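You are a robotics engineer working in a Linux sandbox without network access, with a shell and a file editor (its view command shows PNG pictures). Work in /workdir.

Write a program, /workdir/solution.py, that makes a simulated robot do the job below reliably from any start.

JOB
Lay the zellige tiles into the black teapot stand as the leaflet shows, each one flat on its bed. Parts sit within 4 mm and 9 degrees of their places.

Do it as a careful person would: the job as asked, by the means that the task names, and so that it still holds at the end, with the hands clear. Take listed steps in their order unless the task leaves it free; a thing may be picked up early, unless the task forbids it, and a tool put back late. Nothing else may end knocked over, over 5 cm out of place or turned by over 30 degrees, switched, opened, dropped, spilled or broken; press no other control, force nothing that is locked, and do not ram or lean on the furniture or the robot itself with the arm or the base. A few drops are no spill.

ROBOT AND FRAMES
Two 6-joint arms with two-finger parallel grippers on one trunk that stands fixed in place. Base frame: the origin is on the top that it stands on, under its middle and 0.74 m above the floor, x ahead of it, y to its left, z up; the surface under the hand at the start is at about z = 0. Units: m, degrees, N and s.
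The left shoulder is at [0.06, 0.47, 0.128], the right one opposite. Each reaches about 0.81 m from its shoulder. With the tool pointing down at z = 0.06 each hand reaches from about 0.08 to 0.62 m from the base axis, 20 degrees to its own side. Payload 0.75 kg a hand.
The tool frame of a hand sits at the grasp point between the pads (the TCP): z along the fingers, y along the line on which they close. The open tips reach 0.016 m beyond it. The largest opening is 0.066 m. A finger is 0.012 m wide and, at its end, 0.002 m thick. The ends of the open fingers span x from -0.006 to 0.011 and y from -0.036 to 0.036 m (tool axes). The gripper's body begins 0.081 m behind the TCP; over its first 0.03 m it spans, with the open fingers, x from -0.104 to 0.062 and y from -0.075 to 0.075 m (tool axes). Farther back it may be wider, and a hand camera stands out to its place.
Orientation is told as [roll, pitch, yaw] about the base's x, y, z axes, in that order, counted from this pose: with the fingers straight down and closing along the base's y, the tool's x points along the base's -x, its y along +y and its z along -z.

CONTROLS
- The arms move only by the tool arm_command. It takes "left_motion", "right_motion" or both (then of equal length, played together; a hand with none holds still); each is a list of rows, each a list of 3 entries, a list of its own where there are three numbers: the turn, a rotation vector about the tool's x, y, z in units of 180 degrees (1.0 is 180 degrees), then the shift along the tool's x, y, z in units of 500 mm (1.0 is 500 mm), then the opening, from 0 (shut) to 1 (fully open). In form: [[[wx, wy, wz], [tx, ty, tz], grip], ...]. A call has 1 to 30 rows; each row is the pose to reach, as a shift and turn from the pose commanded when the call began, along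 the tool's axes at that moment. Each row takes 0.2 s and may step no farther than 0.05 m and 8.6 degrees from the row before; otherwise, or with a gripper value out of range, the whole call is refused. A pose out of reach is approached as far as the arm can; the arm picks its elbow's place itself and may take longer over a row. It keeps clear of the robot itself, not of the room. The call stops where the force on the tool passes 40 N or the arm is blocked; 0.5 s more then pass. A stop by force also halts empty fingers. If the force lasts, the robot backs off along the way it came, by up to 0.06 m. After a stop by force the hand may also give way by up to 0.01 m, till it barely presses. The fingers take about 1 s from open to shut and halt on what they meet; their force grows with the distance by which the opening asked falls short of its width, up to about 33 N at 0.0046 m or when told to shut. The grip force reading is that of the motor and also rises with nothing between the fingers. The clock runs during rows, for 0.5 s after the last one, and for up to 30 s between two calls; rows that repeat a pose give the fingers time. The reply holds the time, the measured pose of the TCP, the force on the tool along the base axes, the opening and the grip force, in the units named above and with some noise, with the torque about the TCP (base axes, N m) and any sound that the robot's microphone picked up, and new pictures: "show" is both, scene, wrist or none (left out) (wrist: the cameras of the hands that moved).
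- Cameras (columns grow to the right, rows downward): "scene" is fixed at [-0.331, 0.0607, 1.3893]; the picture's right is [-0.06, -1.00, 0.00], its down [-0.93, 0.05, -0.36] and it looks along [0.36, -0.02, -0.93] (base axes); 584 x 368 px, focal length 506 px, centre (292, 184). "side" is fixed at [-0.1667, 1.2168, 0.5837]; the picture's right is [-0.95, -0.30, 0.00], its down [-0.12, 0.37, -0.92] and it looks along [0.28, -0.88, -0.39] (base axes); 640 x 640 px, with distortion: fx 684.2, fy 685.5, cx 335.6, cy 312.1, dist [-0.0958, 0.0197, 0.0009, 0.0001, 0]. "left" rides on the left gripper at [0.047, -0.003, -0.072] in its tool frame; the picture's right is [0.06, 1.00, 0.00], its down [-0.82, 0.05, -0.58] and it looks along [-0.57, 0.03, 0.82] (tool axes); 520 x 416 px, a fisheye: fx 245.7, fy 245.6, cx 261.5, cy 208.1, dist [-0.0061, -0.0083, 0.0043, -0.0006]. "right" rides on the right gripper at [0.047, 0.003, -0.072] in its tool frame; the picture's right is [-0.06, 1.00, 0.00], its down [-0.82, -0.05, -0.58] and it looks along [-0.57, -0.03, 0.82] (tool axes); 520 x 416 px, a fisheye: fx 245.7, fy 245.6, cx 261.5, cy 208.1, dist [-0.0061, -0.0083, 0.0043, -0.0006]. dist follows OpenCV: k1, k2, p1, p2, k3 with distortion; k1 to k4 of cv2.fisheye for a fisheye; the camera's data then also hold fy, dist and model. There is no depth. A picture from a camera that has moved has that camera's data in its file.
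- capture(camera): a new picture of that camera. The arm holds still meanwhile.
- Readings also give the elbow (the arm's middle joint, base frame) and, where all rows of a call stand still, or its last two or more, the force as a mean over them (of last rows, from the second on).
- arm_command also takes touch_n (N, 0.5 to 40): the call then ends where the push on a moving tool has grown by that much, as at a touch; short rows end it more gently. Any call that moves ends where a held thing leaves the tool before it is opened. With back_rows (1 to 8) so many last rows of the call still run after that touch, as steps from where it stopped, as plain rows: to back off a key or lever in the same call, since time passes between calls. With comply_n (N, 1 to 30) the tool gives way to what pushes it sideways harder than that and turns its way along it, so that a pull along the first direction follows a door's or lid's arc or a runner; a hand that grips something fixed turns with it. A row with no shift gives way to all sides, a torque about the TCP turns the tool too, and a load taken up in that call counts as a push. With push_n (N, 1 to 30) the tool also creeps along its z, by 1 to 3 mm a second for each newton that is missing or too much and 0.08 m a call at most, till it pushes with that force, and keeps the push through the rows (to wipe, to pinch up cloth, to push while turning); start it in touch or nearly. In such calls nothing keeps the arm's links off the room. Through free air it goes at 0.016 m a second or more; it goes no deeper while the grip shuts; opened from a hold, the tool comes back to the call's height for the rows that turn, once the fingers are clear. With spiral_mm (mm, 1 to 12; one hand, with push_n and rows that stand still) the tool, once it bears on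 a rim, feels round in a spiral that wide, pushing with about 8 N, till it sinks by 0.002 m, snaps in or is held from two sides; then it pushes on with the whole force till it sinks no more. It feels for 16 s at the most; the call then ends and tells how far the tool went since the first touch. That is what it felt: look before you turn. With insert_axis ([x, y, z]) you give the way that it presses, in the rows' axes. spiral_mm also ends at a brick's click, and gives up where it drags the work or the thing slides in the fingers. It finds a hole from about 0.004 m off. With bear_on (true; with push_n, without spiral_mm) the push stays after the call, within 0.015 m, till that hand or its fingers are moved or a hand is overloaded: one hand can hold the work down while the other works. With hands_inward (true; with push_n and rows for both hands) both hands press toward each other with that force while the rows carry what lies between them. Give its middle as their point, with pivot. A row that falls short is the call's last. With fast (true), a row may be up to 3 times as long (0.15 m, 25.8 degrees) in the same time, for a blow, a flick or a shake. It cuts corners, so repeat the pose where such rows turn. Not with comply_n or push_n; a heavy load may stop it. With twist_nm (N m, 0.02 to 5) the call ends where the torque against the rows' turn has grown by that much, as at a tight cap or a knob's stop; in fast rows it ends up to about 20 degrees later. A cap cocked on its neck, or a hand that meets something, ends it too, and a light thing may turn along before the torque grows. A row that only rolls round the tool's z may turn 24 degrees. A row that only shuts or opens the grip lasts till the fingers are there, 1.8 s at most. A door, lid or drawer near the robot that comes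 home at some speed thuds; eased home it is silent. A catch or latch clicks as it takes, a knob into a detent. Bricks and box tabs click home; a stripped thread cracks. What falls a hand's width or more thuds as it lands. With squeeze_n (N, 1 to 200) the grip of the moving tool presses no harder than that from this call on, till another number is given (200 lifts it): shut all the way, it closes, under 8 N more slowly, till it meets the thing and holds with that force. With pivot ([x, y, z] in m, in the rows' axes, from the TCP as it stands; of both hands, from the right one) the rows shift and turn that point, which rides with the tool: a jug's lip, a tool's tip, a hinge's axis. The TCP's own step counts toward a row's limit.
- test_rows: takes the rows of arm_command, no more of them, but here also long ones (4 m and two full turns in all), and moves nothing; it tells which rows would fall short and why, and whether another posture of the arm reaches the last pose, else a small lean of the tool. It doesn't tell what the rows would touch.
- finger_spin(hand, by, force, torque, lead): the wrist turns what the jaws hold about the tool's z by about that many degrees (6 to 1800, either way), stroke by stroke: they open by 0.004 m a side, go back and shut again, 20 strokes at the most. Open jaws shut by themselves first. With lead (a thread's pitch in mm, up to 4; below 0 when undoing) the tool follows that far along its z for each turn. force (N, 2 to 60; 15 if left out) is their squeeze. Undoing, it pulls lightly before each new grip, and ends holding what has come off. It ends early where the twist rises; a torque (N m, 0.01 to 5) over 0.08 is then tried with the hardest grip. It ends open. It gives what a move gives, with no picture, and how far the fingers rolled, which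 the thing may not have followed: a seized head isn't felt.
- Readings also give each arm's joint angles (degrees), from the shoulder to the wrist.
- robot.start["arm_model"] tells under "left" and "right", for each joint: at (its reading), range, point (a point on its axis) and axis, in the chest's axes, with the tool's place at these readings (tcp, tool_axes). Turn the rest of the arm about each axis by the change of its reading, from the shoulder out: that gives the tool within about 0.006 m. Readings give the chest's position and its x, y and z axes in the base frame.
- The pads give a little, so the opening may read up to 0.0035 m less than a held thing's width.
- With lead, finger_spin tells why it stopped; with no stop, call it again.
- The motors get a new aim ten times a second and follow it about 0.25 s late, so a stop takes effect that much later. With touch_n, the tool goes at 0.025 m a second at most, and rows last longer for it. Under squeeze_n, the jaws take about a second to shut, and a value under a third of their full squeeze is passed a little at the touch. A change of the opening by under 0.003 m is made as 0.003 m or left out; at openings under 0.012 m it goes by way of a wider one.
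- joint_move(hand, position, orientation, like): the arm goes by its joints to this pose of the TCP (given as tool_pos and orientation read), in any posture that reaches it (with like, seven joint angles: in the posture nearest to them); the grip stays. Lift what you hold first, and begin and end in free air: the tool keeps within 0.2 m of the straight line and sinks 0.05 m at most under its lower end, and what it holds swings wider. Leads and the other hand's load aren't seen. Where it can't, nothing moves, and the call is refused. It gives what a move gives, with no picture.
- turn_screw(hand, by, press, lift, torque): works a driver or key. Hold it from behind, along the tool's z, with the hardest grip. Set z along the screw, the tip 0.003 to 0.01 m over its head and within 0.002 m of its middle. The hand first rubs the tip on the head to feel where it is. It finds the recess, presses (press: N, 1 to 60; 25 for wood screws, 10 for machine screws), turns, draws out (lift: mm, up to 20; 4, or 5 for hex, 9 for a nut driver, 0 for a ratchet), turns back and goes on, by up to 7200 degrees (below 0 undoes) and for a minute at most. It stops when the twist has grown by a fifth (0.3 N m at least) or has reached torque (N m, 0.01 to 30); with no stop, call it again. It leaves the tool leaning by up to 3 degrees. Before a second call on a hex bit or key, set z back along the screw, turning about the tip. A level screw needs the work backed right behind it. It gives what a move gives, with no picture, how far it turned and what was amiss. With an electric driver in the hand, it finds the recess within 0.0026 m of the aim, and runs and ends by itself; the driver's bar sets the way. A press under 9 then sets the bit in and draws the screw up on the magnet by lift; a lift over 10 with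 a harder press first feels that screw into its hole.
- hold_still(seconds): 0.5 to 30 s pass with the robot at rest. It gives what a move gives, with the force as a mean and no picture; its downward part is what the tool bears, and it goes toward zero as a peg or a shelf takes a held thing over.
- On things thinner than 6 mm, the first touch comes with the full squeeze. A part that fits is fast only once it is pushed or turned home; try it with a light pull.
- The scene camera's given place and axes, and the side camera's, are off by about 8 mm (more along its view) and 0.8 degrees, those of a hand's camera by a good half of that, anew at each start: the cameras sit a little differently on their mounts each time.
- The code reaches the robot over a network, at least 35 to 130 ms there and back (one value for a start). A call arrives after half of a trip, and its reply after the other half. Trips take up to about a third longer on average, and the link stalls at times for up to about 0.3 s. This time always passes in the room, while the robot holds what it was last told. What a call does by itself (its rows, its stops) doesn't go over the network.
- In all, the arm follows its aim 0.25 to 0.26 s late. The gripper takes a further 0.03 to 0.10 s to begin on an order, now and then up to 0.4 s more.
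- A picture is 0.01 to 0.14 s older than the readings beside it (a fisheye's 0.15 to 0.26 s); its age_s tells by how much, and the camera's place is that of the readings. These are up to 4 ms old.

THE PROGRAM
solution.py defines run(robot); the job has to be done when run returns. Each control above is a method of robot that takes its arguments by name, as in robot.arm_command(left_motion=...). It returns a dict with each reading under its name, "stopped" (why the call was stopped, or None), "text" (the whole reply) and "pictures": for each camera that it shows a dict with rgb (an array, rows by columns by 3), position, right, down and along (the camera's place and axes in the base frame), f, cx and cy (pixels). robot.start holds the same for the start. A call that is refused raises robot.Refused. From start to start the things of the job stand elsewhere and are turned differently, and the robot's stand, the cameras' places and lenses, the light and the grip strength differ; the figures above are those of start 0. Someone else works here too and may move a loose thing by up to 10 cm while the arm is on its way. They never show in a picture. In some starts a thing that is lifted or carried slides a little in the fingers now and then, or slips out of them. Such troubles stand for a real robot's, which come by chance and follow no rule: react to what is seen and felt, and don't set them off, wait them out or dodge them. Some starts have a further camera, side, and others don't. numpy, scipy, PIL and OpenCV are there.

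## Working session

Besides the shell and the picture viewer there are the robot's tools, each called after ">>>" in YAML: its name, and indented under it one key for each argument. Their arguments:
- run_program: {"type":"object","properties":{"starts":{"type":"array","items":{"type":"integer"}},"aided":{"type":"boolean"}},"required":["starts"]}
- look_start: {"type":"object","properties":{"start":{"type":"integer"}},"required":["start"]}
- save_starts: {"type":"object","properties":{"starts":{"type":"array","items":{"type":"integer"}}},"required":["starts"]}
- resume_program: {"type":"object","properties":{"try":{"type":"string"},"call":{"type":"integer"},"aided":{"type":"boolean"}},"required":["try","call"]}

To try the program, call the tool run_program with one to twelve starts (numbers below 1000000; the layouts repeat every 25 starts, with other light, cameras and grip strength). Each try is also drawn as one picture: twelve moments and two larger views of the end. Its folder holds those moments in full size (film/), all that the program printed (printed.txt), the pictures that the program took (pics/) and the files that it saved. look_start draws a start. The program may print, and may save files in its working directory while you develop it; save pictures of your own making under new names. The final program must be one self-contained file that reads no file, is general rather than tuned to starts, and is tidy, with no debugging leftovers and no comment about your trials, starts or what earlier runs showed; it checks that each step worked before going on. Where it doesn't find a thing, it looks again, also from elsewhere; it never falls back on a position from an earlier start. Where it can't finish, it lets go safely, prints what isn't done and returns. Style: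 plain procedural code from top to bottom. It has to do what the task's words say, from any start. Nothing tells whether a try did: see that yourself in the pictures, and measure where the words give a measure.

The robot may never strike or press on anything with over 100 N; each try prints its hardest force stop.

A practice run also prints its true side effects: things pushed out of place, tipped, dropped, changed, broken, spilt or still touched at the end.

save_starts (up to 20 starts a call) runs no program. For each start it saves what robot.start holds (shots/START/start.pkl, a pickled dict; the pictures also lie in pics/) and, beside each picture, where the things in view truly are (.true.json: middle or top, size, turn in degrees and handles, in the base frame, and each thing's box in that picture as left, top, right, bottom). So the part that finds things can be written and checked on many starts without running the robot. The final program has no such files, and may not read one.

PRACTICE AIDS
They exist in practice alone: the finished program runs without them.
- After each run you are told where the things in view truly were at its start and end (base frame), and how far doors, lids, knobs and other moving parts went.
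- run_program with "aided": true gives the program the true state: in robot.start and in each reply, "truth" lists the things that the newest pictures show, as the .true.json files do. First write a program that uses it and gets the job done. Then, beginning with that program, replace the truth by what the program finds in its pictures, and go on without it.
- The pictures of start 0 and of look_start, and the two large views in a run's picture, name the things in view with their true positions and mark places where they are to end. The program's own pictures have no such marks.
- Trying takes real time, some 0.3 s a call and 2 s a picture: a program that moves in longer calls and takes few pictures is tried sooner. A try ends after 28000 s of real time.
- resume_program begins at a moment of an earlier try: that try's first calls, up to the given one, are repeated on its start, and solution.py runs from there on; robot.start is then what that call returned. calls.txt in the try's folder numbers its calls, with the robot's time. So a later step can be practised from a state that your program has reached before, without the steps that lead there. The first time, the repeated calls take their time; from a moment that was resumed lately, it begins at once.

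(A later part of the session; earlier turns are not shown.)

>>> resume_program:
  try: "027_start52"
  call: 498
  aided: true

```text
start 52: the program ran to its end; ended at 736 s after 6 calls; force stops 0; side effects: none; picture: runs/028_start52/film.png
truly, at the start (base frame, m): teapot stand middle [0.285, 0.0, 0.013], turned -90.0 degrees; star tile middle [0.276, -0.221, 0.008], turned 91.0 degrees; petal tile middle [0.298, 0.162, 0.008], turned 24.0 degrees; diamond tile middle [0.168, -0.141, 0.008], turned -8.0 degrees; diamond tile middle [0.199, 0.322, 0.008], turned -31.0 degrees; petal tile middle [0.179, 0.145, 0.008], turned 50.0 degrees; diamond tile middle [0.432, -0.436, 0.008], turned -158.0 degrees; diamond tile middle [0.228, -0.33, 0.008], turned -127.0 degrees; diamond tile middle [0.338, 0.364, 0.008], turned 74.0 degrees; petal tile middle [0.092, -0.102, 0.008], turned -69.0 degrees; diamond tile middle [0.432, -0.007, 0.008], turned -132.0 degrees; petal tile middle [0.16, 0.241, 0.008], turned -154.0 degrees; diamond tile middle [0.388, -0.206, 0.008], turned -68.0 degrees; diamond tile middle [0.294, -0.348, 0.008], turned -113.0 degrees; petal tile middle [0.354, -0.135, 0.008], turned -16.0 degrees; petal tile middle [0.323, -0.505, 0.008], turned -150.0 degrees
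truly, at the end (base frame, m): teapot stand middle [0.285, 0.0, 0.013], turned -90.0 degrees; star tile middle [0.285, 0.0, 0.025], turned 135.0 degrees; petal tile middle [0.329, 0.019, 0.025], turned 22.0 degrees; diamond tile middle [0.168, -0.141, 0.008], turned -8.0 degrees; diamond tile middle [0.199, 0.322, 0.008], turned -31.0 degrees; petal tile middle [0.241, 0.018, 0.025], turned 157.0 degrees; diamond tile middle [0.432, -0.436, 0.008], turned -158.0 degrees; diamond tile middle [0.228, -0.33, 0.008], turned -127.0 degrees; diamond tile middle [0.318, 0.182, 0.01], turned 116.0 degrees; petal tile middle [0.268, -0.044, 0.025], turned -112.0 degrees; diamond tile middle [0.432, -0.007, 0.008], turned -132.0 degrees; petal tile middle [0.267, 0.043, 0.025], turned 112.0 degrees; diamond tile middle [0.388, -0.206, 0.008], turned -68.0 degrees; diamond tile middle [0.294, -0.348, 0.008], turned -113.0 degrees; petal tile middle [0.328, -0.017, 0.025], turned -23.0 degrees; petal tile middle [0.242, -0.018, 0.025], turned -158.0 degrees
held [0.3071, 0.1974, 0.0228] [48.1, 1.4, -56.9] 0.015 [([0.311, 0.179, 0.02], 38, [0.051, 0.021, 0.016])]
half [0.3074, 0.199, 0.0223] [48.0, 1.4, -56.5] 0.0207 [([0.318, 0.182, 0.01], 90, [0.051, 0.021, 0.016])]
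open [0.3074, 0.1991, 0.0222] [48.0, 1.4, -56.5] 0.0279 [([0.318, 0.182, 0.01], 90, [0.051, 0.021, 0.016])]
back [0.3016, 0.2001, 0.0234] [48.4, 2.2, -56.1] 0.0279 [([0.318, 0.182, 0.01], 90, [0.051, 0.021, 0.016])]
back [0.2946, 0.1963, 0.0283] [48.6, 2.6, -56.1] 0.0279 [([0.318, 0.182, 0.01], 90, [0.051, 0.021, 0.016])]
back [0.2879, 0.1923, 0.0361] [48.6, 2.6, -56.1] 0.0279 [([0.318, 0.182, 0.01], 90, [0.051, 0.021, 0.016])]
```

```bash
cd /workdir/dev; grep -n "SEATED . False blue\|SEATED . True blue\|stray blue\|INSPECTED\|SEARCH blue\|rescue blue" ../runs/027_start58/log.txt | tail -32 | grep -v "SEATED 3 True" | cut -c1-150; sed -n '/pic 266 /,/pic 286 /p' ../runs/027_start58/log.txt | grep "False blue\|stray blue\|SEARCH\|SEATED 6" | head -12 | cut -c1-150
```

```text
708:INSPECTED 10 s(-1.0,0.0,-1d,z25,t0) p(0.6,0.7,-0d,z25,t0) d(54.6,-29.7,-87d,z8,t0) d(-0.5,-1.0,0d,z25,t0) p(-0.1,1.1,0d,z25,t0) d(0.5,1.0,1d,z25,t
733:SEARCH blue [ 0.3 -0.1]
734: rescue blue [334.7 -80.2]
741: SEATED 6 True blue 22 [-1.7  0.2  0.9  0.6 -1.2 -0.8] 0.71 234 p(0.2,-0.2,-0d,z25,t0)
834: SEATED 3 False blue 22 [ 0.1  0.2  1.3  0.2 -0.2 -0.1] 0.67 105 p(0.2,-0.2,-0d,z25,t0)
836:INSPECTED 12 s(-1.0,0.0,-1d,z25,t0) p(0.6,0.7,-0d,z25,t0) d(54.6,-29.7,-87d,z8,t0) d(-0.5,-1.0,0d,z25,t0) p(-0.1,1.1,0d,z25,t0) d(0.5,1.0,1d,z25,t
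850:SEARCH blue [ 0.3 -0.1]
851: rescue blue [334.7 -80.2]
858: SEATED 6 True blue 22 [ 0.6 -0.3 -0.4 -1.7  0.1 -0.5] 0.72 226 p(0.2,-0.2,-0d,z25,t0)
951: SEATED 3 False blue 22 [ 0.2  0.4  1.2  0.  -0.3  0. ] 0.65 104 p(0.2,-0.2,-0d,z25,t0)
953:INSPECTED 13 s(-1.0,0.0,-1d,z25,t0) p(0.8,-1.5,-0d,z25,t0) d(54.6,-29.7,-87d,z8,t0) d(-0.5,-1.0,0d,z25,t0) p(-0.5,2.1,-0d,z25,t0) d(0.5,0.0,0d,z25
966:SEARCH blue [ 0.3 -0.1]
967: rescue blue [334.7 -80.2]
974: SEATED 6 False blue 22 [-0.2  0.3  0.7 -1.1  1.9 -1.1] 0.69 219 p(0.2,-0.2,-0d,z25,t0)
975:   stray blue [335.7 -79.9  25.6] r 48 tilt 3 score 3722 share 0.77 truth peta err [0.5 0.9 0.6] tilt 0
976:   stray blue [335.3 -79.7  25. ] r 48 tilt 0 score 3758 share 0.78 truth peta err [ 0.   1.1 -0. ] tilt 0
977:   stray blue [335.2 -79.9  25.1] r 48 tilt 1 score 3749 share 0.79 truth peta err [-0.   0.9  0.1] tilt 0
978: SEATED 6 True blue 22 [-0.2  0.3  0.7 -1.1  1.9 -1.1] 0.69 219 p(0.2,-0.2,-0d,z25,t0)
1137: SEATED 3 False blue 22 [ 0.1  0.3  1.1  0.3  0.2 -0.1] 0.65 104 p(0.2,-0.2,-0d,z25,t0)
1138:INSPECTED 13 s(-1.0,0.0,-1d,z25,t0) p(0.8,-1.5,-0d,z25,t0) d(54.6,-29.7,-87d,z8,t0) d(-0.5,-1.0,0d,z25,t0) p(-0.5,2.1,-0d,z25,t0) d(0.5,0.0,0d,z2
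 SEATED 6 False white 180 [-0.8 -2.2 -0.8  0.2 -0.2 -2.1] 0.19 56 
 SEATED 6 False white 315 [-0.7  2.5 -0.2  0.   0.  -0.2] 0.06 12 
SEARCH white [ 0.3 -0.3]
 SEATED 3 False blue 22 [ 0.2  0.4  1.2  0.  -0.3  0. ] 0.65 104 p(0.2,-0.2,-0d,z25,t0)
SEARCH white [ 0.3 -0.1]
 SEATED 6 True white 0 [-0.4 -1.8 -0.6  0.7  0.3 -0.4] 0.80 274 d(-0.5,-1.0,0d,z25,t0)
 SEATED 6 False white 180 [-3.1 -0.  -0.1  0.  -0.   2.1] 0.14 37 
 SEATED 6 False white 315 [-3.4  1.4 -0.4 -0.   0.1 -2. ] 0.15 55 
SEARCH blue [ 0.3 -0.1]
 SEATED 6 False blue 22 [-0.2  0.3  0.7 -1.1  1.9 -1.1] 0.69 219 p(0.2,-0.2,-0d,z25,t0)
   stray blue [335.7 -79.9  25.6] r 48 tilt 3 score 3722 share 0.77 truth peta err [0.5 0.9 0.6] tilt 0
   stray blue [335.3 -79.7  25. ] r 48 tilt 0 score 3758 share 0.78 truth peta err [ 0.   1.1 -0. ] tilt 0
```

```bash
cd /workdir/dev; grep -B42 "does not go down" ../runs/027_start36/log.txt | grep -v "NOTE" | cut -c1-120; grep -B3 "does not seem" ../runs/027_start36/log.txt | cut -c1-120
```

```text
    settle z 19.8 True 0 [ 0.9  0.2 -3.6 -0.2 -0.1  0.2] F [0.7, -1.4, 1.8]
    settle z 9.8 True 1 [-1.4  0.6 -0.2  0.4  0.1 -0.1] F [0.2, -1.3, 2.2]
 take True [ 0.9  0.  -0.2 -0.   0.4 -0. ] 18.4
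  pic 240 call 1115 t=1617 left tips [249.8 -20.3  55.3] open 18.4
   held d [-0.1  0.1 -0.  -0.1 -0.1  0.2] 0.85 n6 tile [249.  -19.9  61.5]
   stand d [-0.4  0.8  0.6 -0.2 -0.3 -0.2] 0.73 251
    settle z 49.1 True 1 [-0.5  1.3 -1.   0.1 -0.1 -0.2] F [2.0, -8.1, 8.4]
    settle z 39.8 True 8 [ 0.8 -2.  -2.  -0.6 -0.  -0.1] F [-0.8, 0.3, 15.0]
  pic 241 call 1125 t=1628 left tips [249.1 -19.   41.7] open 18.4
   held d [-0.7  0.   0.   0.   0.  -0.1] 0.79 n6 tile [248.9 -18.9  48. ]
   stand d [ 0.2 -0.1 -0.3 -0.1 -0.5 -0.4] 0.73 281
    settle z 38.6 False 6 [ 2.3  1.6 -3.   0.5 -0.4  0.2] F [-4.5, 3.2, 10.3]
  pic 242 call 1132 t=1636 left tips [254.9 -21.9  41.6] open 18.4
   held d [ 0.2 -0.1 -0.   0.   0.   0.4] 0.91 n6 tile [254.5 -21.7  47.9]
   stand d [0.3 0.1 0.4 0.1 0.5 0.5] 0.66 231
    settle z 38.9 False 8 [-0.2  1.2 -2.7  0.9  0.6  0.1] F [-1.2, -0.6, 13.2]
    settle z 35.4 False 3 [-0.7  1.  -6.1  0.7  0.4 -0. ] F [-2.7, 4.8, 14.7]
    settle z 39.5 True 4 [-0.6  0.3 -2.1  0.4  0.3 -0.4] F [-0.3, 3.1, 11.5]
  pic 243 call 1148 t=1651 left tips [258.3 -21.3  41.6] open 18.4
   held d [-0.1  0.  -0.  -0.1 -0.1 -0.1] 0.94 n6 tile [258.  -21.2  47.9]
   stand d [-0.1 -0.1  0.2 -0.1  0.   0.1] 0.65 219
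    settle z 39.2 True 8 [-0.2  0.5 -2.5  0.7  0.6  0.1] F [1.5, -6.6, 14.3]
    settle z 35.6 False 3 [-0.4  0.7 -5.8  0.7  0.7  0.1] F [-2.4, 3.8, 15.1]
    settle z 39.8 True 3 [-1.7  0.8 -1.7  1.   0.4 -0.2] F [3.4, -7.2, 13.5]
  pic 244 call 1163 t=1666 left tips [259.1 -21.9  41.5] open 18.4
   held d [ 0.1 -0.1  0.   0.1  0.1  0.3] 0.95 n6 tile [258.7 -21.7  47.8]
   stand d [-0.1 -0.3 -0.1 -0.1  0.2  0.1] 0.66 222
    settle z 39.2 False 8 [ 0.2  0.7 -2.7  0.4 -0.2  0.3] F [-1.2, 4.9, 9.9]
    settle z 35.7 False 3 [-0.3  2.4 -6.   1.2 -0.1  0.1] F [0.3, -0.5, 16.2]
    settle z 39.8 True 4 [-0.6  0.4 -1.8  0.4 -0.2  0.1] F [1.0, -4.2, 12.6]
  pic 245 call 1179 t=1683 left tips [258.4 -21.8  41.6] open 18.4
   held d [ 0.  -0.  -0.  -0.1 -0.1 -0. ] 0.87 n6 tile [257.9 -21.6  47.8]
   stand d [ 0.2 -0.1  0.2 -0.1 -0.   0.1] 0.64 202
    settle z 39.3 True 7 [ 0.1  0.2 -2.1  0.3  0.1  0.4] F [0.9, -4.9, 14.4]
    settle z 35.8 False 3 [-0.7  1.  -5.7  0.4  0.3  0.3] F [-0.7, -0.7, 14.6]
    settle z 39.9 True 3 [-1.5  0.1 -1.7  0.7  0.   0.2] F [0.4, 1.1, 10.9]
  pic 246 call 1193 t=1696 left tips [259.4 -21.7  41.7] open 18.4
   held d [-0.  -0.   0.   0.1  0.   0.1] 0.84 n6 tile [259.  -21.5  47.9]
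   stand d [-0.1  0.1  0.1  0.1  0.1 -0.1] 0.65 211
    settle z 39.5 False 8 [ 0.4  1.4 -2.1  1.   0.1  0. ] F [-0.9, 5.3, 8.5]
    settle z 36.0 False 3 [ 0.9  1.7 -5.6  0.6  0.6  0.5] F [0.0, -0.9, 14.7]
    settle z 40.1 True 3 [ 1.7  0.1 -1.5  0.4  0.4  0.2] F [-3.4, 4.0, 8.1]
PRINT call 1207 Setback: the white tile does not go down into its slot.
  pic 209 call 981 t=1417 right tips [353.4 -71.1  56.5] open 65.6
   stand d [-0.  -0.  -0.1 -0.3 -0.6 -0. ] 0.66 558
 SEATED 1 False white 315 [-1.7 -0.1 -0.2  0.  -0.1  1.2] 0.65 61 d(0.5,-1.2,2d,z25,t0)
PRINT call 981 Setback: the white tile does not seem to be seated.
```

```bash
cd /workdir/dev; ls; wc -l p[0-9]_*.py hook.py; cat mk.sh; cat ed1.py; cat ev.sh
```

```text
a11.py
a11b.py
a11c.py
a12.py
an1.py
an2.py
an3.py
an4.py
an5.py
an6.py
an7.py
ba1.pkl
ba1.py
ba1g.pkl
ba2.py
cal1.pkl
cal1.py
cal2.pkl
cal2.py
dl.py
drops.pkl
drops.py
e.py
e1.py
e10.py
e2.py
e3.py
e4.py
e5.py
e6.py
e7.py
e8.py
e9.py
ed1.py
ev.py
ev.sh
exp_base.py
fing.pkl
fing.py
fing2.py
fit1.py
fit2.py
guard_x.pkl
hook.py
hook2.py
inject.py
kin.py
lf1.py
lf2.py
lib.py
m.py
m_scene0.png
m_scene1.png
mk.sh
mki.sh
mont.py
p0_head.py
p1_shapes.py
p2_vision.py
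p3_arms.py
p4_moves.py
p5_setup.py
p6_tiles.py
p7_plan.py
p8_check.py
p8_stray.py
p8_work.py
p8_xfetch.py
p9_run.py
rect.py
slides.py
t.py
t1.py
t10.py
t11.py
t12.py
t13.pkl
t13.py
t14.py
t15.py
t16.py
t17.py
t18.py
t19.py
t2.py
t20.py
t21.py
t22.pkl
t22.py
t23.py
t24.py
t25.py
t26.py
t3.py
t4.py
t5.py
t6.py
t7.py
t8.py
t8b.py
t8c.py
t9.py
v.png
v2.png
vw.py
z1.py
   78 p0_head.py
   61 p1_shapes.py
  297 p2_vision.py
  199 p3_arms.py
  113 p4_moves.py
   79 p5_setup.py
  133 p6_tiles.py
  104 p7_plan.py
   68 p8_check.py
  121 p8_stray.py
  145 p8_work.py
  198 p8_xfetch.py
   92 p9_run.py
  100 hook.py
 1788 total
cd /workdir/dev; cat p[0-9]_*.py $1 > ../solution.py
import re
def sub(f,a,b,n=1):
    s=open(f).read(); assert s.count(a)>=1,(f,a); assert n==0 or s.count(a)==n,(f,a,s.count(a)); open(f,'w').write(s.replace(a,b))
def cut(f,a,b,new):
    s=open(f).read(); i=s.index(a); j=len(s) if b is None else s.index(b,i); open(f,'w').write(s[:i]+new+s[j:])
python ev.py "$@" | sed 's/Setback: the //; s/white tile//; s/  */ /g; s/| p[0-9]* r[0-9]* t[0-9]* [0-9/.]* ([^)]*) | /| /g' | awk '{l=$0; k=l; gsub(/[-0-9.]+/,"",k); if(k==p1||k==p2){n++; if(n>4) next} else n=0; p2=p1; p1=k; print substr(l,1,520)}'
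```

```bash
cd /workdir/dev; cat p0_*.py p1_*.py p2_*.py
```

```text
"""Lays the zellige tiles into the teapot stand in the leaflet's order: star, blue, green, white."""
import contextlib
import itertools
from types import SimpleNamespace

import cv2
import numpy as np
from scipy.ndimage import distance_transform_edt, map_coordinates
from scipy.optimize import least_squares
from scipy.spatial.transform import Rotation

DEG = np.pi / 180
MM = 0.001
EIGHTH = 45 * DEG


# ---------------------------------------------------------------- poses

def frame(position=(0, 0, 0), turn=(0, 0, 0)):
    T = np.eye(4)
    T[:3, :3] = Rotation.from_rotvec(turn).as_matrix()
    T[:3, 3] = position
    return T


def flat(x, y, z, yaw):
    return frame((x, y, z), (0, 0, yaw))


def inv(T):
    return np.linalg.inv(T)


def apply(T, points):
    return np.asarray(points, float) @ T[:3, :3].T + T[:3, 3]


def turn_of(T):
    return Rotation.from_matrix(T[:3, :3]).as_rotvec()


def twist_of(T):
    return np.r_[T[:3, 3], turn_of(T)]


def yaw_of(T):
    return np.arctan2(T[1, 0], T[0, 0])


def tilt_of(T):
    return np.arccos(np.clip(T[2, 2], -1, 1))


def wrap(angle, period=2 * np.pi):
    return (angle + period / 2) % period - period / 2


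def polar(radius, angle):
    return np.stack([radius * np.cos(angle), radius * np.sin(angle)], -1)


def at_height(points, z):
    points = np.asarray(points, float)
    return np.concatenate([points, np.full(points.shape[:-1] + (1,), z)], -1)


def shifted(T, x=0.0, y=0.0, z=0.0):
    return frame((x, y, z)) @ T


def level(T, z):
    return flat(*T[:2, 3], z, yaw_of(T))


def gap(A, B):
    """Horizontal distance between two poses."""
    return np.hypot(*(A[:2, 3] - B[:2, 3]))


# ---------------------------------------------------------------- the stand, the tiles and the fingers

STAND_RADIUS, RING_Z, RIM_Z, BED_Z = 104 * MM, 24.2 * MM, 26 * MM, 17.7 * MM
THICK, GLAZE = 16 * MM, 6 * MM
TOP_Z = BED_Z + THICK
LEAFLET_WIDTH, LEAFLET_HEIGHT, LEAFLET_LEAN = 0.42, 0.297, 30 * DEG


def star_outline(tip):
    return polar(np.tile([tip, tip * 0.76537], 8), np.arange(16) * EIGHTH / 2)


def petal_outline(length, width):
    a, b = length / 2, width / 2
    return np.array([(a, 0), (a - b, b), (0.41421 * b - a, b), (-a, 0), (0.41421 * b - a, -b), (a - b, -b)])


def diamond_outline(length):
    return np.array([(1, 0), (0, 0.41421), (-1, 0), (0, -0.41421)]) * length / 2


RECESS = polar(np.tile([88.5, 61.05, 71.65, 61.05], 8) * MM, np.arange(32) * EIGHTH / 4)
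OUTLINE = {"star": star_outline(29.85 * MM), "blue": petal_outline(44.45 * MM, 21.9 * MM),
           "green": petal_outline(44.45 * MM, 21.9 * MM), "white": diamond_outline(51.8 * MM)}
SYMMETRY = {"star": EIGHTH, "blue": 2 * np.pi, "green": 2 * np.pi, "white": np.pi}
# Slots by kind, in the order of laying and in the stand's frame: distance from the middle and direction.
SLOTS = {"star": [(0.0, 0.0)],
         "blue": [(47.3 * MM, (0.5 + k) * EIGHTH) for k in (0, 2, 4, 6)],
         "green": [(47.3 * MM, (0.5 + k) * EIGHTH) for k in (1, 3, 5, 7)],
         "white": [(58.5 * MM, k * EIGHTH) for k in range(8)]}
# Mixes of red, green, blue and glare in which a thing stands out from whatever may lie beside it.
CONTRAST = {"star": (0.3, 0.7, -1.0, 1.5), "blue": (-0.7, -0.3, 1.0, 0.8), "green": (-0.8, 1.0, -0.2, 0.8),
            "white": (0.0, 0.4, 0.6, 0.0), "bed": (0.35, 0.35, 0.3, 0.0), "rim": (-0.8, -0.2, 0.0, 0.0)}


def slot_pose(slot, outward=0.0, bottom=BED_Z):
    return flat(*polar(slot[0] + outward, slot[1]), bottom + THICK, slot[1])


def outline_at(kind, pose):
    return apply(pose, at_height(OUTLINE[kind], 0))[:, :2]


def corners_of(kind):
    return np.concatenate([at_height(OUTLINE[kind], z) for z in (0, -THICK)])


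# Corners of the finger on the tool's +y side, with y counted from half the opening.
FINGERTIPS = np.array([3.35, 0, 15.9]) * MM
TIP_FRONT, TIP_REAR = np.array([8.2, 0, 15.9]) * MM, np.array([-1.5, 0, 15.9]) * MM
TIP_OUTER, BACK_OUTER = np.array([8.2, 2.06, 15.9]) * MM, np.array([14.35, 14.93, -14.4]) * MM
ROOT_REAR, KNUCKLE = np.array([-23.35, 6.03, -44.4]) * MM, np.array([24.0, 0.0, -36.0]) * MM


def finger_points(opening):
    """Points along the edges of both fingers, in the tool's frame."""
    mirror = np.array([-1, 1, 1]), np.array([2 * FINGERTIPS[0], 0, 0])
    edges = [(TIP_FRONT, KNUCKLE), (TIP_REAR, ROOT_REAR), (TIP_OUTER, BACK_OUTER), (TIP_OUTER * mirror[0] + mirror[1], BACK_OUTER * mirror[0] + mirror[1])]
    points = np.concatenate([a + np.linspace(0, 1, 8)[:, None] ** 2 * (b - a) for a, b in edges] + [[FINGERTIPS]]) + (0, opening / 2, 0)
    return np.concatenate([points, points * (1, -1, 1)])

# ---------------------------------------------------------------- cameras and outline fitting

def given_pose(picture):
    u, _, v = np.linalg.svd(np.array([picture["right"], picture["down"], picture["along"]], float).T)
    T = frame(picture["position"])
    T[:3, :3] = u @ v
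    return T


def make_view(picture, pose):
    """A picture with its lens, the best known pose of its camera, and the pixels that show the table."""
    rgb = cv2.GaussianBlur(np.asarray(picture["rgb"], np.float32), (0, 0), 0.6)
    view = SimpleNamespace(rgb=rgb, pose=pose, fisheye=picture.get("model") == "fisheye", dist=picture.get("dist"),
                           focal=np.array([picture["f"], picture.get("fy", picture["f"])]),
                           centre=np.array([picture["cx"], picture["cy"]]), clear=np.zeros(rgb.shape[:2], np.uint8))
    view.channels = [*np.moveaxis(rgb, -1, 0), np.maximum(rgb.min(-1) - 175, 0)]
    view.clear[2:-2, 2:-2] = 1
    if view.fisheye:
        rows, cols = np.indices(view.clear.shape)
        view.clear[np.hypot(cols - view.centre[0], rows - view.centre[1]) > 1.05 * view.focal[0]] = 0
    return view


def project(view, points):
    c = (np.asarray(points, float) - view.pose[:3, 3]) @ view.pose[:3, :3]
    r = np.hypot(c[..., 0], c[..., 1]) + 1e-12
    if view.fisheye:
        angle = np.arctan2(r, c[..., 2])
        scale = angle * np.polyval(np.r_[view.dist[::-1], 1], angle ** 2) / r
    else:
        scale = 1 / np.maximum(c[..., 2], 1e-6)
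    return view.centre + view.focal * c[..., :2] * scale[..., None]


def is_clear(view, pixels):
    at = np.clip(np.round(pixels), 0, np.array(view.clear.shape[::-1]) - 1).astype(int)
    return view.clear[at[..., 1], at[..., 0]] > 0


def cover(view, corners, margin):
    """Marks the pixels that a polygon in space takes up as not clear."""
    border = np.concatenate([np.linspace(a, b, 12) for a, b in zip(corners, np.roll(corners, -1, 0))])
    pixels = np.round(project(view, border)).astype(np.int32)
    cv2.fillPoly(view.clear, [pixels], 0)
    cv2.polylines(view.clear, [pixels], True, 0, 2 * margin + 1)


def cover_fingers(view, tool, opening):
    far = np.array([0, 0.2, 0])
    for corners in ([TIP_FRONT, TIP_OUTER, 1.6 * BACK_OUTER - 0.6 * TIP_OUTER, ROOT_REAR, TIP_REAR],
                    [KNUCKLE, KNUCKLE + far, ROOT_REAR + far, ROOT_REAR],
                    [ROOT_REAR, ROOT_REAR + far, (-0.1, 0.2, -0.1), (-0.03, 0.003, -0.1)]):
        for side in (1, -1):
            cover(view, apply(tool, (np.array(corners) + (0, opening / 2, 0)) * (1, side, 1)), 2)


def covered_by_tile(view, kind, pose):
    """A copy of the view without the pixels of a tile."""
    view = SimpleNamespace(**{**vars(view), "clear": view.clear.copy()})
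    top, bottom = (apply(pose, at_height(OUTLINE[kind], z)) for z in (0, -THICK))
    cover(view, top, 3)
    for i in range(len(top)):
        cover(view, np.array([top[i - 1], top[i], bottom[i], bottom[i - 1]]), 3)
    return view


def along_outline(outline, step, margin):
    """Points on the sides of a counter-clockwise outline, with the outward normals."""
    points, normals = [], []
    for a, b in zip(outline, np.roll(outline, -1, 0)):
        length = np.linalg.norm(b - a)
        way = (b - a) / length
        s = np.linspace(margin, length - margin, max(2, round((length - 2 * margin) / step) + 1))
        points.append(a + s[:, None] * way)
        normals.append(np.tile([way[1], -way[0], 0.0], (len(s), 1)))
    return np.concatenate(points), np.concatenate(normals)


def edge_set(points, normals, mix, weight=1.0):
    """One row for each edge point: place, direction of the edge, way out of the thing, weight, colour mix."""
    return np.c_[points, np.cross((0, 0, 1), normals), normals, np.tile([weight, *mix], (len(points), 1))]


def moved_edges(T, edges):
    return np.c_[apply(T, edges[:, :3]), edges[:, 3:6] @ T[:3, :3].T, edges[:, 6:9] @ T[:3, :3].T, edges[:, 9:]]


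def find_edges(view, edges, reach):
    """Seeks each edge across its line in the picture; gives the pixel, the normal there and a weight."""
    pixels = project(view, edges[:, :3])
    way = project(view, edges[:, :3] + 1e-4 * edges[:, 3:6]) - pixels
    way /= np.linalg.norm(way, axis=1, keepdims=True)
    normal = np.c_[way[:, 1], -way[:, 0]]
    normal *= np.sign(np.sum((project(view, edges[:, :3] + 1e-4 * edges[:, 6:9]) - pixels) * normal, 1))[:, None]
    steps = np.arange(-np.ceil(2 * reach) - 3, np.ceil(2 * reach) + 4) / 2
    spots = pixels[:, None, None] + normal[:, None, None] * steps[:, None] + way[:, None, None] * np.array([-1, 0, 1])[:, None, None]
    profile = sum(share[:, None] * map_coordinates(channel, (spots[..., 1], spots[..., 0]), order=1).mean(1)
                  for share, channel in zip(edges[:, 10:].T, view.channels))
    fall, steps = profile[:, :-4] - profile[:, 4:], steps[2:-2]
    best = 1 + np.argmax(fall[:, 1:-1] * (1 - 0.4 * (steps[1:-1] / reach) ** 2), 1)
    rows = np.arange(len(best))
    for _ in range(2):
        best = np.clip(best + np.argmax([fall[rows, best + k] for k in (-1, 0, 1)], 0) - 1, 1, len(steps) - 2)
    a, b, c = (fall[rows, best + k] for k in (-1, 0, 1))
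    offset = steps[best] + 0.25 * np.clip((a - c) / np.minimum(a - 2 * b + c, -1e-9), -1, 1)
    found = pixels + normal * offset[:, None]
    usable = is_clear(view, pixels)
    strength = np.clip((b - 4) / 10, 0, 1) * (b >= a) * (b >= c) * is_clear(view, found)
    return found, normal, strength * usable, usable


def edge_misses(view, pose, points, found, normal):
    """By how many pixels the points miss their edges, and how that changes with the pose."""
    pixels = project(view, apply(pose, points))
    slope = np.stack([np.sum((project(view, apply(pose, points + 1e-5 * e)) - pixels) * normal, 1) / 1e-5 for e in np.eye(3)], 1)
    return np.c_[np.sum((found - pixels) * normal, 1), slope, np.cross(points, slope)]


def fit_pose(views, edges_at, pose, spread, reaches, prior=None):
    """Moves a rigid thing until its edges lie on those in the pictures.

    edges_at(pose, eye) gives the edges to be seen from a point, both in the thing's frame; spread is how far the pose may
    be off the prior along and about its own axes. Also tells which share of the edges in view match, and how many points.
    """
    prior, pull = pose if prior is None else prior, 1 / np.square(spread)
    for reach in reaches:
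        matches, weights, strengths = [], [], []
        for view in views:
            edges = edges_at(pose, apply(inv(pose), view.pose[:3, 3]))
            if len(edges) >= 6:
                found, normal, strength, usable = find_edges(view, moved_edges(pose, edges), reach)
                matches.append((view, edges[:, :3], found, normal))
                weights, strengths = np.r_[weights, edges[:, 9] * usable], np.r_[strengths, strength]
        if not np.any(weights):
            return SimpleNamespace(pose=pose, share=0, count=0)
        for scale in np.geomspace(max(reach / 2, 0.5), max(reach / 6, 0.3), 4):
            table = np.concatenate([edge_misses(view, pose, *match) for view, *match in matches])
            miss, J = table[:, 0], table[:, 1:]
            weight = weights * strengths / (1 + (miss / scale) ** 2) ** 2 / (2 * scale) ** 2
            gradient = J.T @ (weight * miss) + pull * twist_of(inv(pose) @ prior)
            step = np.linalg.solve(J.T @ (J * weight[:, None]) + np.diag(pull), gradient)
            pose = pose @ frame(step[:3], step[3:])
    matched = (strengths > 0.2) / (1 + (miss / 0.75) ** 4)
    return SimpleNamespace(pose=pose, share=np.average(matched, weights=weights), count=matched.sum())


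def best_fit(fits):
    return max(fits, key=lambda fit: fit.count)


def band_width(points, normals, eye, height):
    """How many pixels wide an upright face looks in a hand's camera; below zero where it is turned away."""
    return 246 * height * np.sum((eye - points) * normals, 1) / np.sum((eye - points) ** 2, 1)


def tile_edges(kind, eye):
    """The border of a tile's glaze as seen from the eye. A tile's frame sits in the middle of its top."""
    points, normals = along_outline(OUTLINE[kind], 1.2 * MM, 1.5 * MM)
    top, seam = at_height(points, 0), at_height(points, -GLAZE)
    band = band_width(top, normals, eye, GLAZE)
    return np.concatenate([edge_set(top[band < 0.3], normals[band < 0.3], CONTRAST[kind]),
                           edge_set(seam[band > 2], normals[band > 2], CONTRAST[kind], 0.5)])


def height_map(laid):
    """Heights over the stand, in its frame, at 0.5 mm a cell."""
    heights = np.zeros((480, 480), np.float32)
    shapes = [(polar(STAND_RADIUS, np.arange(90) * 4 * DEG), RIM_Z), (RECESS, BED_Z)]
    shapes += [(outline_at(kind, pose), pose[2, 3]) for kind, pose in laid]
    for outline, z in shapes:
        cv2.fillPoly(heights, [np.round((outline * 2000 + 240) * 8).astype(np.int32)], float(z), shift=3)
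    return heights


def height_at(heights, points):
    cell = np.clip(np.round(points[..., :2] * 2000 + 240), 0, 479).astype(int)
    return heights[cell[..., 1], cell[..., 0]]


def in_sight(heights, points, eye):
    rise = np.arange(1.5, 19, 0.75)[:, None] * MM
    path = points + (eye - points) * (rise / (eye[2] - points[:, 2]))[..., None]
    return np.all(height_at(heights, path) < path[..., 2], 0)


def ring_edges(eye):
    ring = at_height(polar(1.0, np.arange(240) * 1.5 * DEG), 0)
    ring = ring[ring @ eye < STAND_RADIUS]
    return edge_set(ring * STAND_RADIUS + (0, 0, RING_Z), ring, CONTRAST["rim"])


def stand_edges(laid, heights, eye):
    """The edges of the stand and of the tiles in it as seen from the eye, in the stand's frame."""
    outer = ring_edges(eye)
    points, normals = along_outline(RECESS, 1.5 * MM, 2 * MM)
    top, foot = at_height(points, RIM_Z), at_height(points, BED_Z)
    wall = band_width(top, -normals, eye, RIM_Z - BED_Z)
    beside = np.where(wall[:, None] > 0, foot, top) - 2 * MM * normals
    behind = beside + (beside - eye) * ((beside[:, 2] - BED_Z) / (eye[2] - beside[:, 2]))[:, None]
    bare = (height_at(heights, behind - 3 * MM * normals) < BED_Z + MM) & in_sight(heights, behind, eye)
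    lit = (wall > 2.5) & in_sight(heights, top - 0.5 * MM * normals - (0, 0, 2 * MM), eye)
    sets = [outer[in_sight(heights, outer[:, :3] + (0, 0, RIM_Z - RING_Z), eye)],
            edge_set(top[bare & (wall < 0)], normals[bare & (wall < 0)], CONTRAST["bed"]),
            edge_set(foot[bare & (wall > 0)], normals[bare & (wall > 0)], CONTRAST["bed"], 0.3),
            edge_set(top[lit], -normals[lit], CONTRAST["bed"])]
    for kind, pose in laid:
        edges = moved_edges(pose, tile_edges(kind, apply(inv(pose), eye)))
        edges[:, 9] *= 0.3
        sets.append(edges[in_sight(heights, edges[:, :3] + 0.7 * MM * edges[:, 6:9], eye)])
    return np.concatenate(sets)


def finger_edges(opening):
    sets = []
    for a, b, span, count, out in ((TIP_OUTER, BACK_OUTER, (0.03, 0.75), 24, (1, 0.3, 0.5)),
                                   (TIP_FRONT, TIP_REAR, (0.15, 0.85), 8, (0, -1, 0)),
                                   (TIP_REAR, ROOT_REAR, (0.03, 0.9), 30, (0, -1, 0))):
        points = a + np.linspace(*span, count)[:, None] * (b - a) + (0, opening / 2, 0)
        for side in (1, -1):
            rest = np.r_[(b - a) / np.linalg.norm(b - a) * (1, side, 1), np.multiply(out, (1, side, 1)), 1, CONTRAST["rim"]]
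            sets.append(np.c_[points * (1, side, 1), np.tile(rest, (count, 1))])
    return np.concatenate(sets)


def find_mount(picture, nominal, opening):
    """Where the hand's camera truly sits, from the outline of the open fingers, and how well that matched."""
    view = make_view(picture, np.eye(4))
    edges = finger_edges(opening)
    shifts = np.array(list(itertools.product(np.arange(-15, 16), np.arange(-10, 11), np.arange(-14, 15, 2)))) * MM
    view.pose = nominal
    red = cv2.GaussianBlur(np.log(view.rgb[..., 0] + 8), (0, 0), 1.2)
    inner, outer = (project(view, (edges[::2, :3] + d * edges[::2, 6:9])[None] + shifts[:, None]) for d in (-0.7 * MM, 0.7 * MM))
    inner, outer = (map_coordinates(red, (p[..., 1], p[..., 0]), order=1) for p in (inner, outer))
    start = frame(shifts[np.argmax(np.clip(outer - inner, -0.8, 0.8).mean(1))])
    tool = fit_pose([view], lambda *_: edges, start, [5 * MM] * 3 + [0.35 * DEG] * 3, (4, 3, 2, 1.5), np.eye(4))
    return inv(tool.pose) @ nominal, tool.share


def top_view(view, centre, half, cell, z):
    """The picture as a map of a level plane: colours, which cells are seen, and the cells' places."""
    x, y = (c + np.arange(-h, h + cell / 2, cell) for c, h in zip(centre, half))
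    places = np.stack(np.meshgrid(x, y), -1)
    pixels = project(view, at_height(places, z)).astype(np.float32)
    return cv2.remap(view.rgb, pixels[..., 0], pixels[..., 1], cv2.INTER_LINEAR), is_clear(view, pixels), places


def seek_stand(view, centre, half):
    """The stand's rough place within a window, as a grey ring with wood round it."""
    cell = 2 * MM
    rgb, seen, places = top_view(view, centre, np.add(half, 0.13), cell, RIM_Z)
    warmth = (rgb[..., 0] - rgb[..., 2]) / (rgb[..., 0] + rgb[..., 2] + 10)
    is_wood = np.clip((warmth / np.percentile(warmth[seen], 75) - 0.68) * 5, -1, 1) * seen
    radius = np.linalg.norm(np.stack(np.meshgrid(*[np.arange(-62, 63) * cell] * 2), -1), axis=-1)
    ring = 1.0 * ((radius > STAND_RADIUS) & (radius < 0.124)) - ((radius < STAND_RADIUS) & (radius > 0.08))
    score = cv2.filter2D(is_wood.astype(np.float32), -1, ring / np.abs(ring).sum(), borderType=cv2.BORDER_CONSTANT)
    return frame((*places[np.unravel_index(np.argmax(score), score.shape)], 0))


def fit_stand(view, laid, pose, spread, reaches):
    heights = height_map(laid)
    return fit_pose([view], lambda _, eye: stand_edges(laid, heights, eye), pose, spread, reaches)


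def lock_on_stand(view, rough, laid):
    """The stand's pose from a rough place, at whichever turn matches best."""
    spread = [15 * MM] * 3 + [4 * DEG] * 3
    ring = fit_pose([view], lambda _, eye: ring_edges(eye), rough, spread, (20, 14, 9, 6)).pose
    fit = best_fit(fit_stand(view, laid, ring @ flat(0, 0, 0, yaw), spread, (9, 6, 4, 2.5, 1.5)) for yaw in np.arange(-4, 5) * 5 * DEG)
    turns = np.arange(8 if len(laid) > 1 else 1) * EIGHTH
    return best_fit(fit_stand(view, laid, fit.pose @ flat(0, 0, 0, turn), spread, (9, 6, 4, 2.5, 1.5)) for turn in turns)


def leaflet_points(across, up):
    """Points on the leaflet, which leans back, counted from the middle of its lower edge."""
    across, up = np.broadcast_arrays(across, up)
    return np.stack([up * np.sin(LEAFLET_LEAN), across, up * np.cos(LEAFLET_LEAN)], -1)


def seek_leaflet(view):
    """The leaflet's pose, as the one with white paper inside its border and wood outside."""
    warmth = (view.rgb[..., 0] - view.rgb[..., 2]) / (view.rgb[..., 0] + view.rgb[..., 2] + 10)
    table, seen, _ = top_view(view, (0.3, 0), (0.25, 0.45), 5 * MM, 0)
    wood = np.median(table[seen], 0)
    is_paper = np.clip(3 - 5 * warmth * (wood[0] + wood[2] + 10) / (wood[0] - wood[2]), 0, 1) * (view.rgb[..., 2] > 1.1 * wood[2])
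    half, across, up = LEAFLET_WIDTH / 2, np.linspace(-0.48, 0.48, 30) * LEAFLET_WIDTH, np.linspace(0.03, 0.9, 15) * LEAFLET_HEIGHT
    inner, outer = (np.concatenate([leaflet_points(across, d), leaflet_points(half - d, up), leaflet_points(d - half, up)])
                    for d in (6 * MM, -10 * MM))
    best = (-np.inf, None)
    shifts = at_height(list(itertools.product(np.arange(0.42, 0.66, 0.005), np.arange(-0.3, 0.3, 0.005))), 0)
    for yaw in np.arange(-24, 25, 2) * DEG:
        pixels = (project(view, apply(flat(0, 0, 0, yaw), points) + shifts[:, None]) for points in (inner, outer))
        inside, outside = (map_coordinates(is_paper, (p[..., 1], p[..., 0]), order=0, cval=np.nan) for p in pixels)
        score = np.nansum(inside - outside, 1)
        if score.max() > best[0]:
            best = (score.max(), flat(*shifts[np.argmax(score)], yaw))
    return best[1]
```

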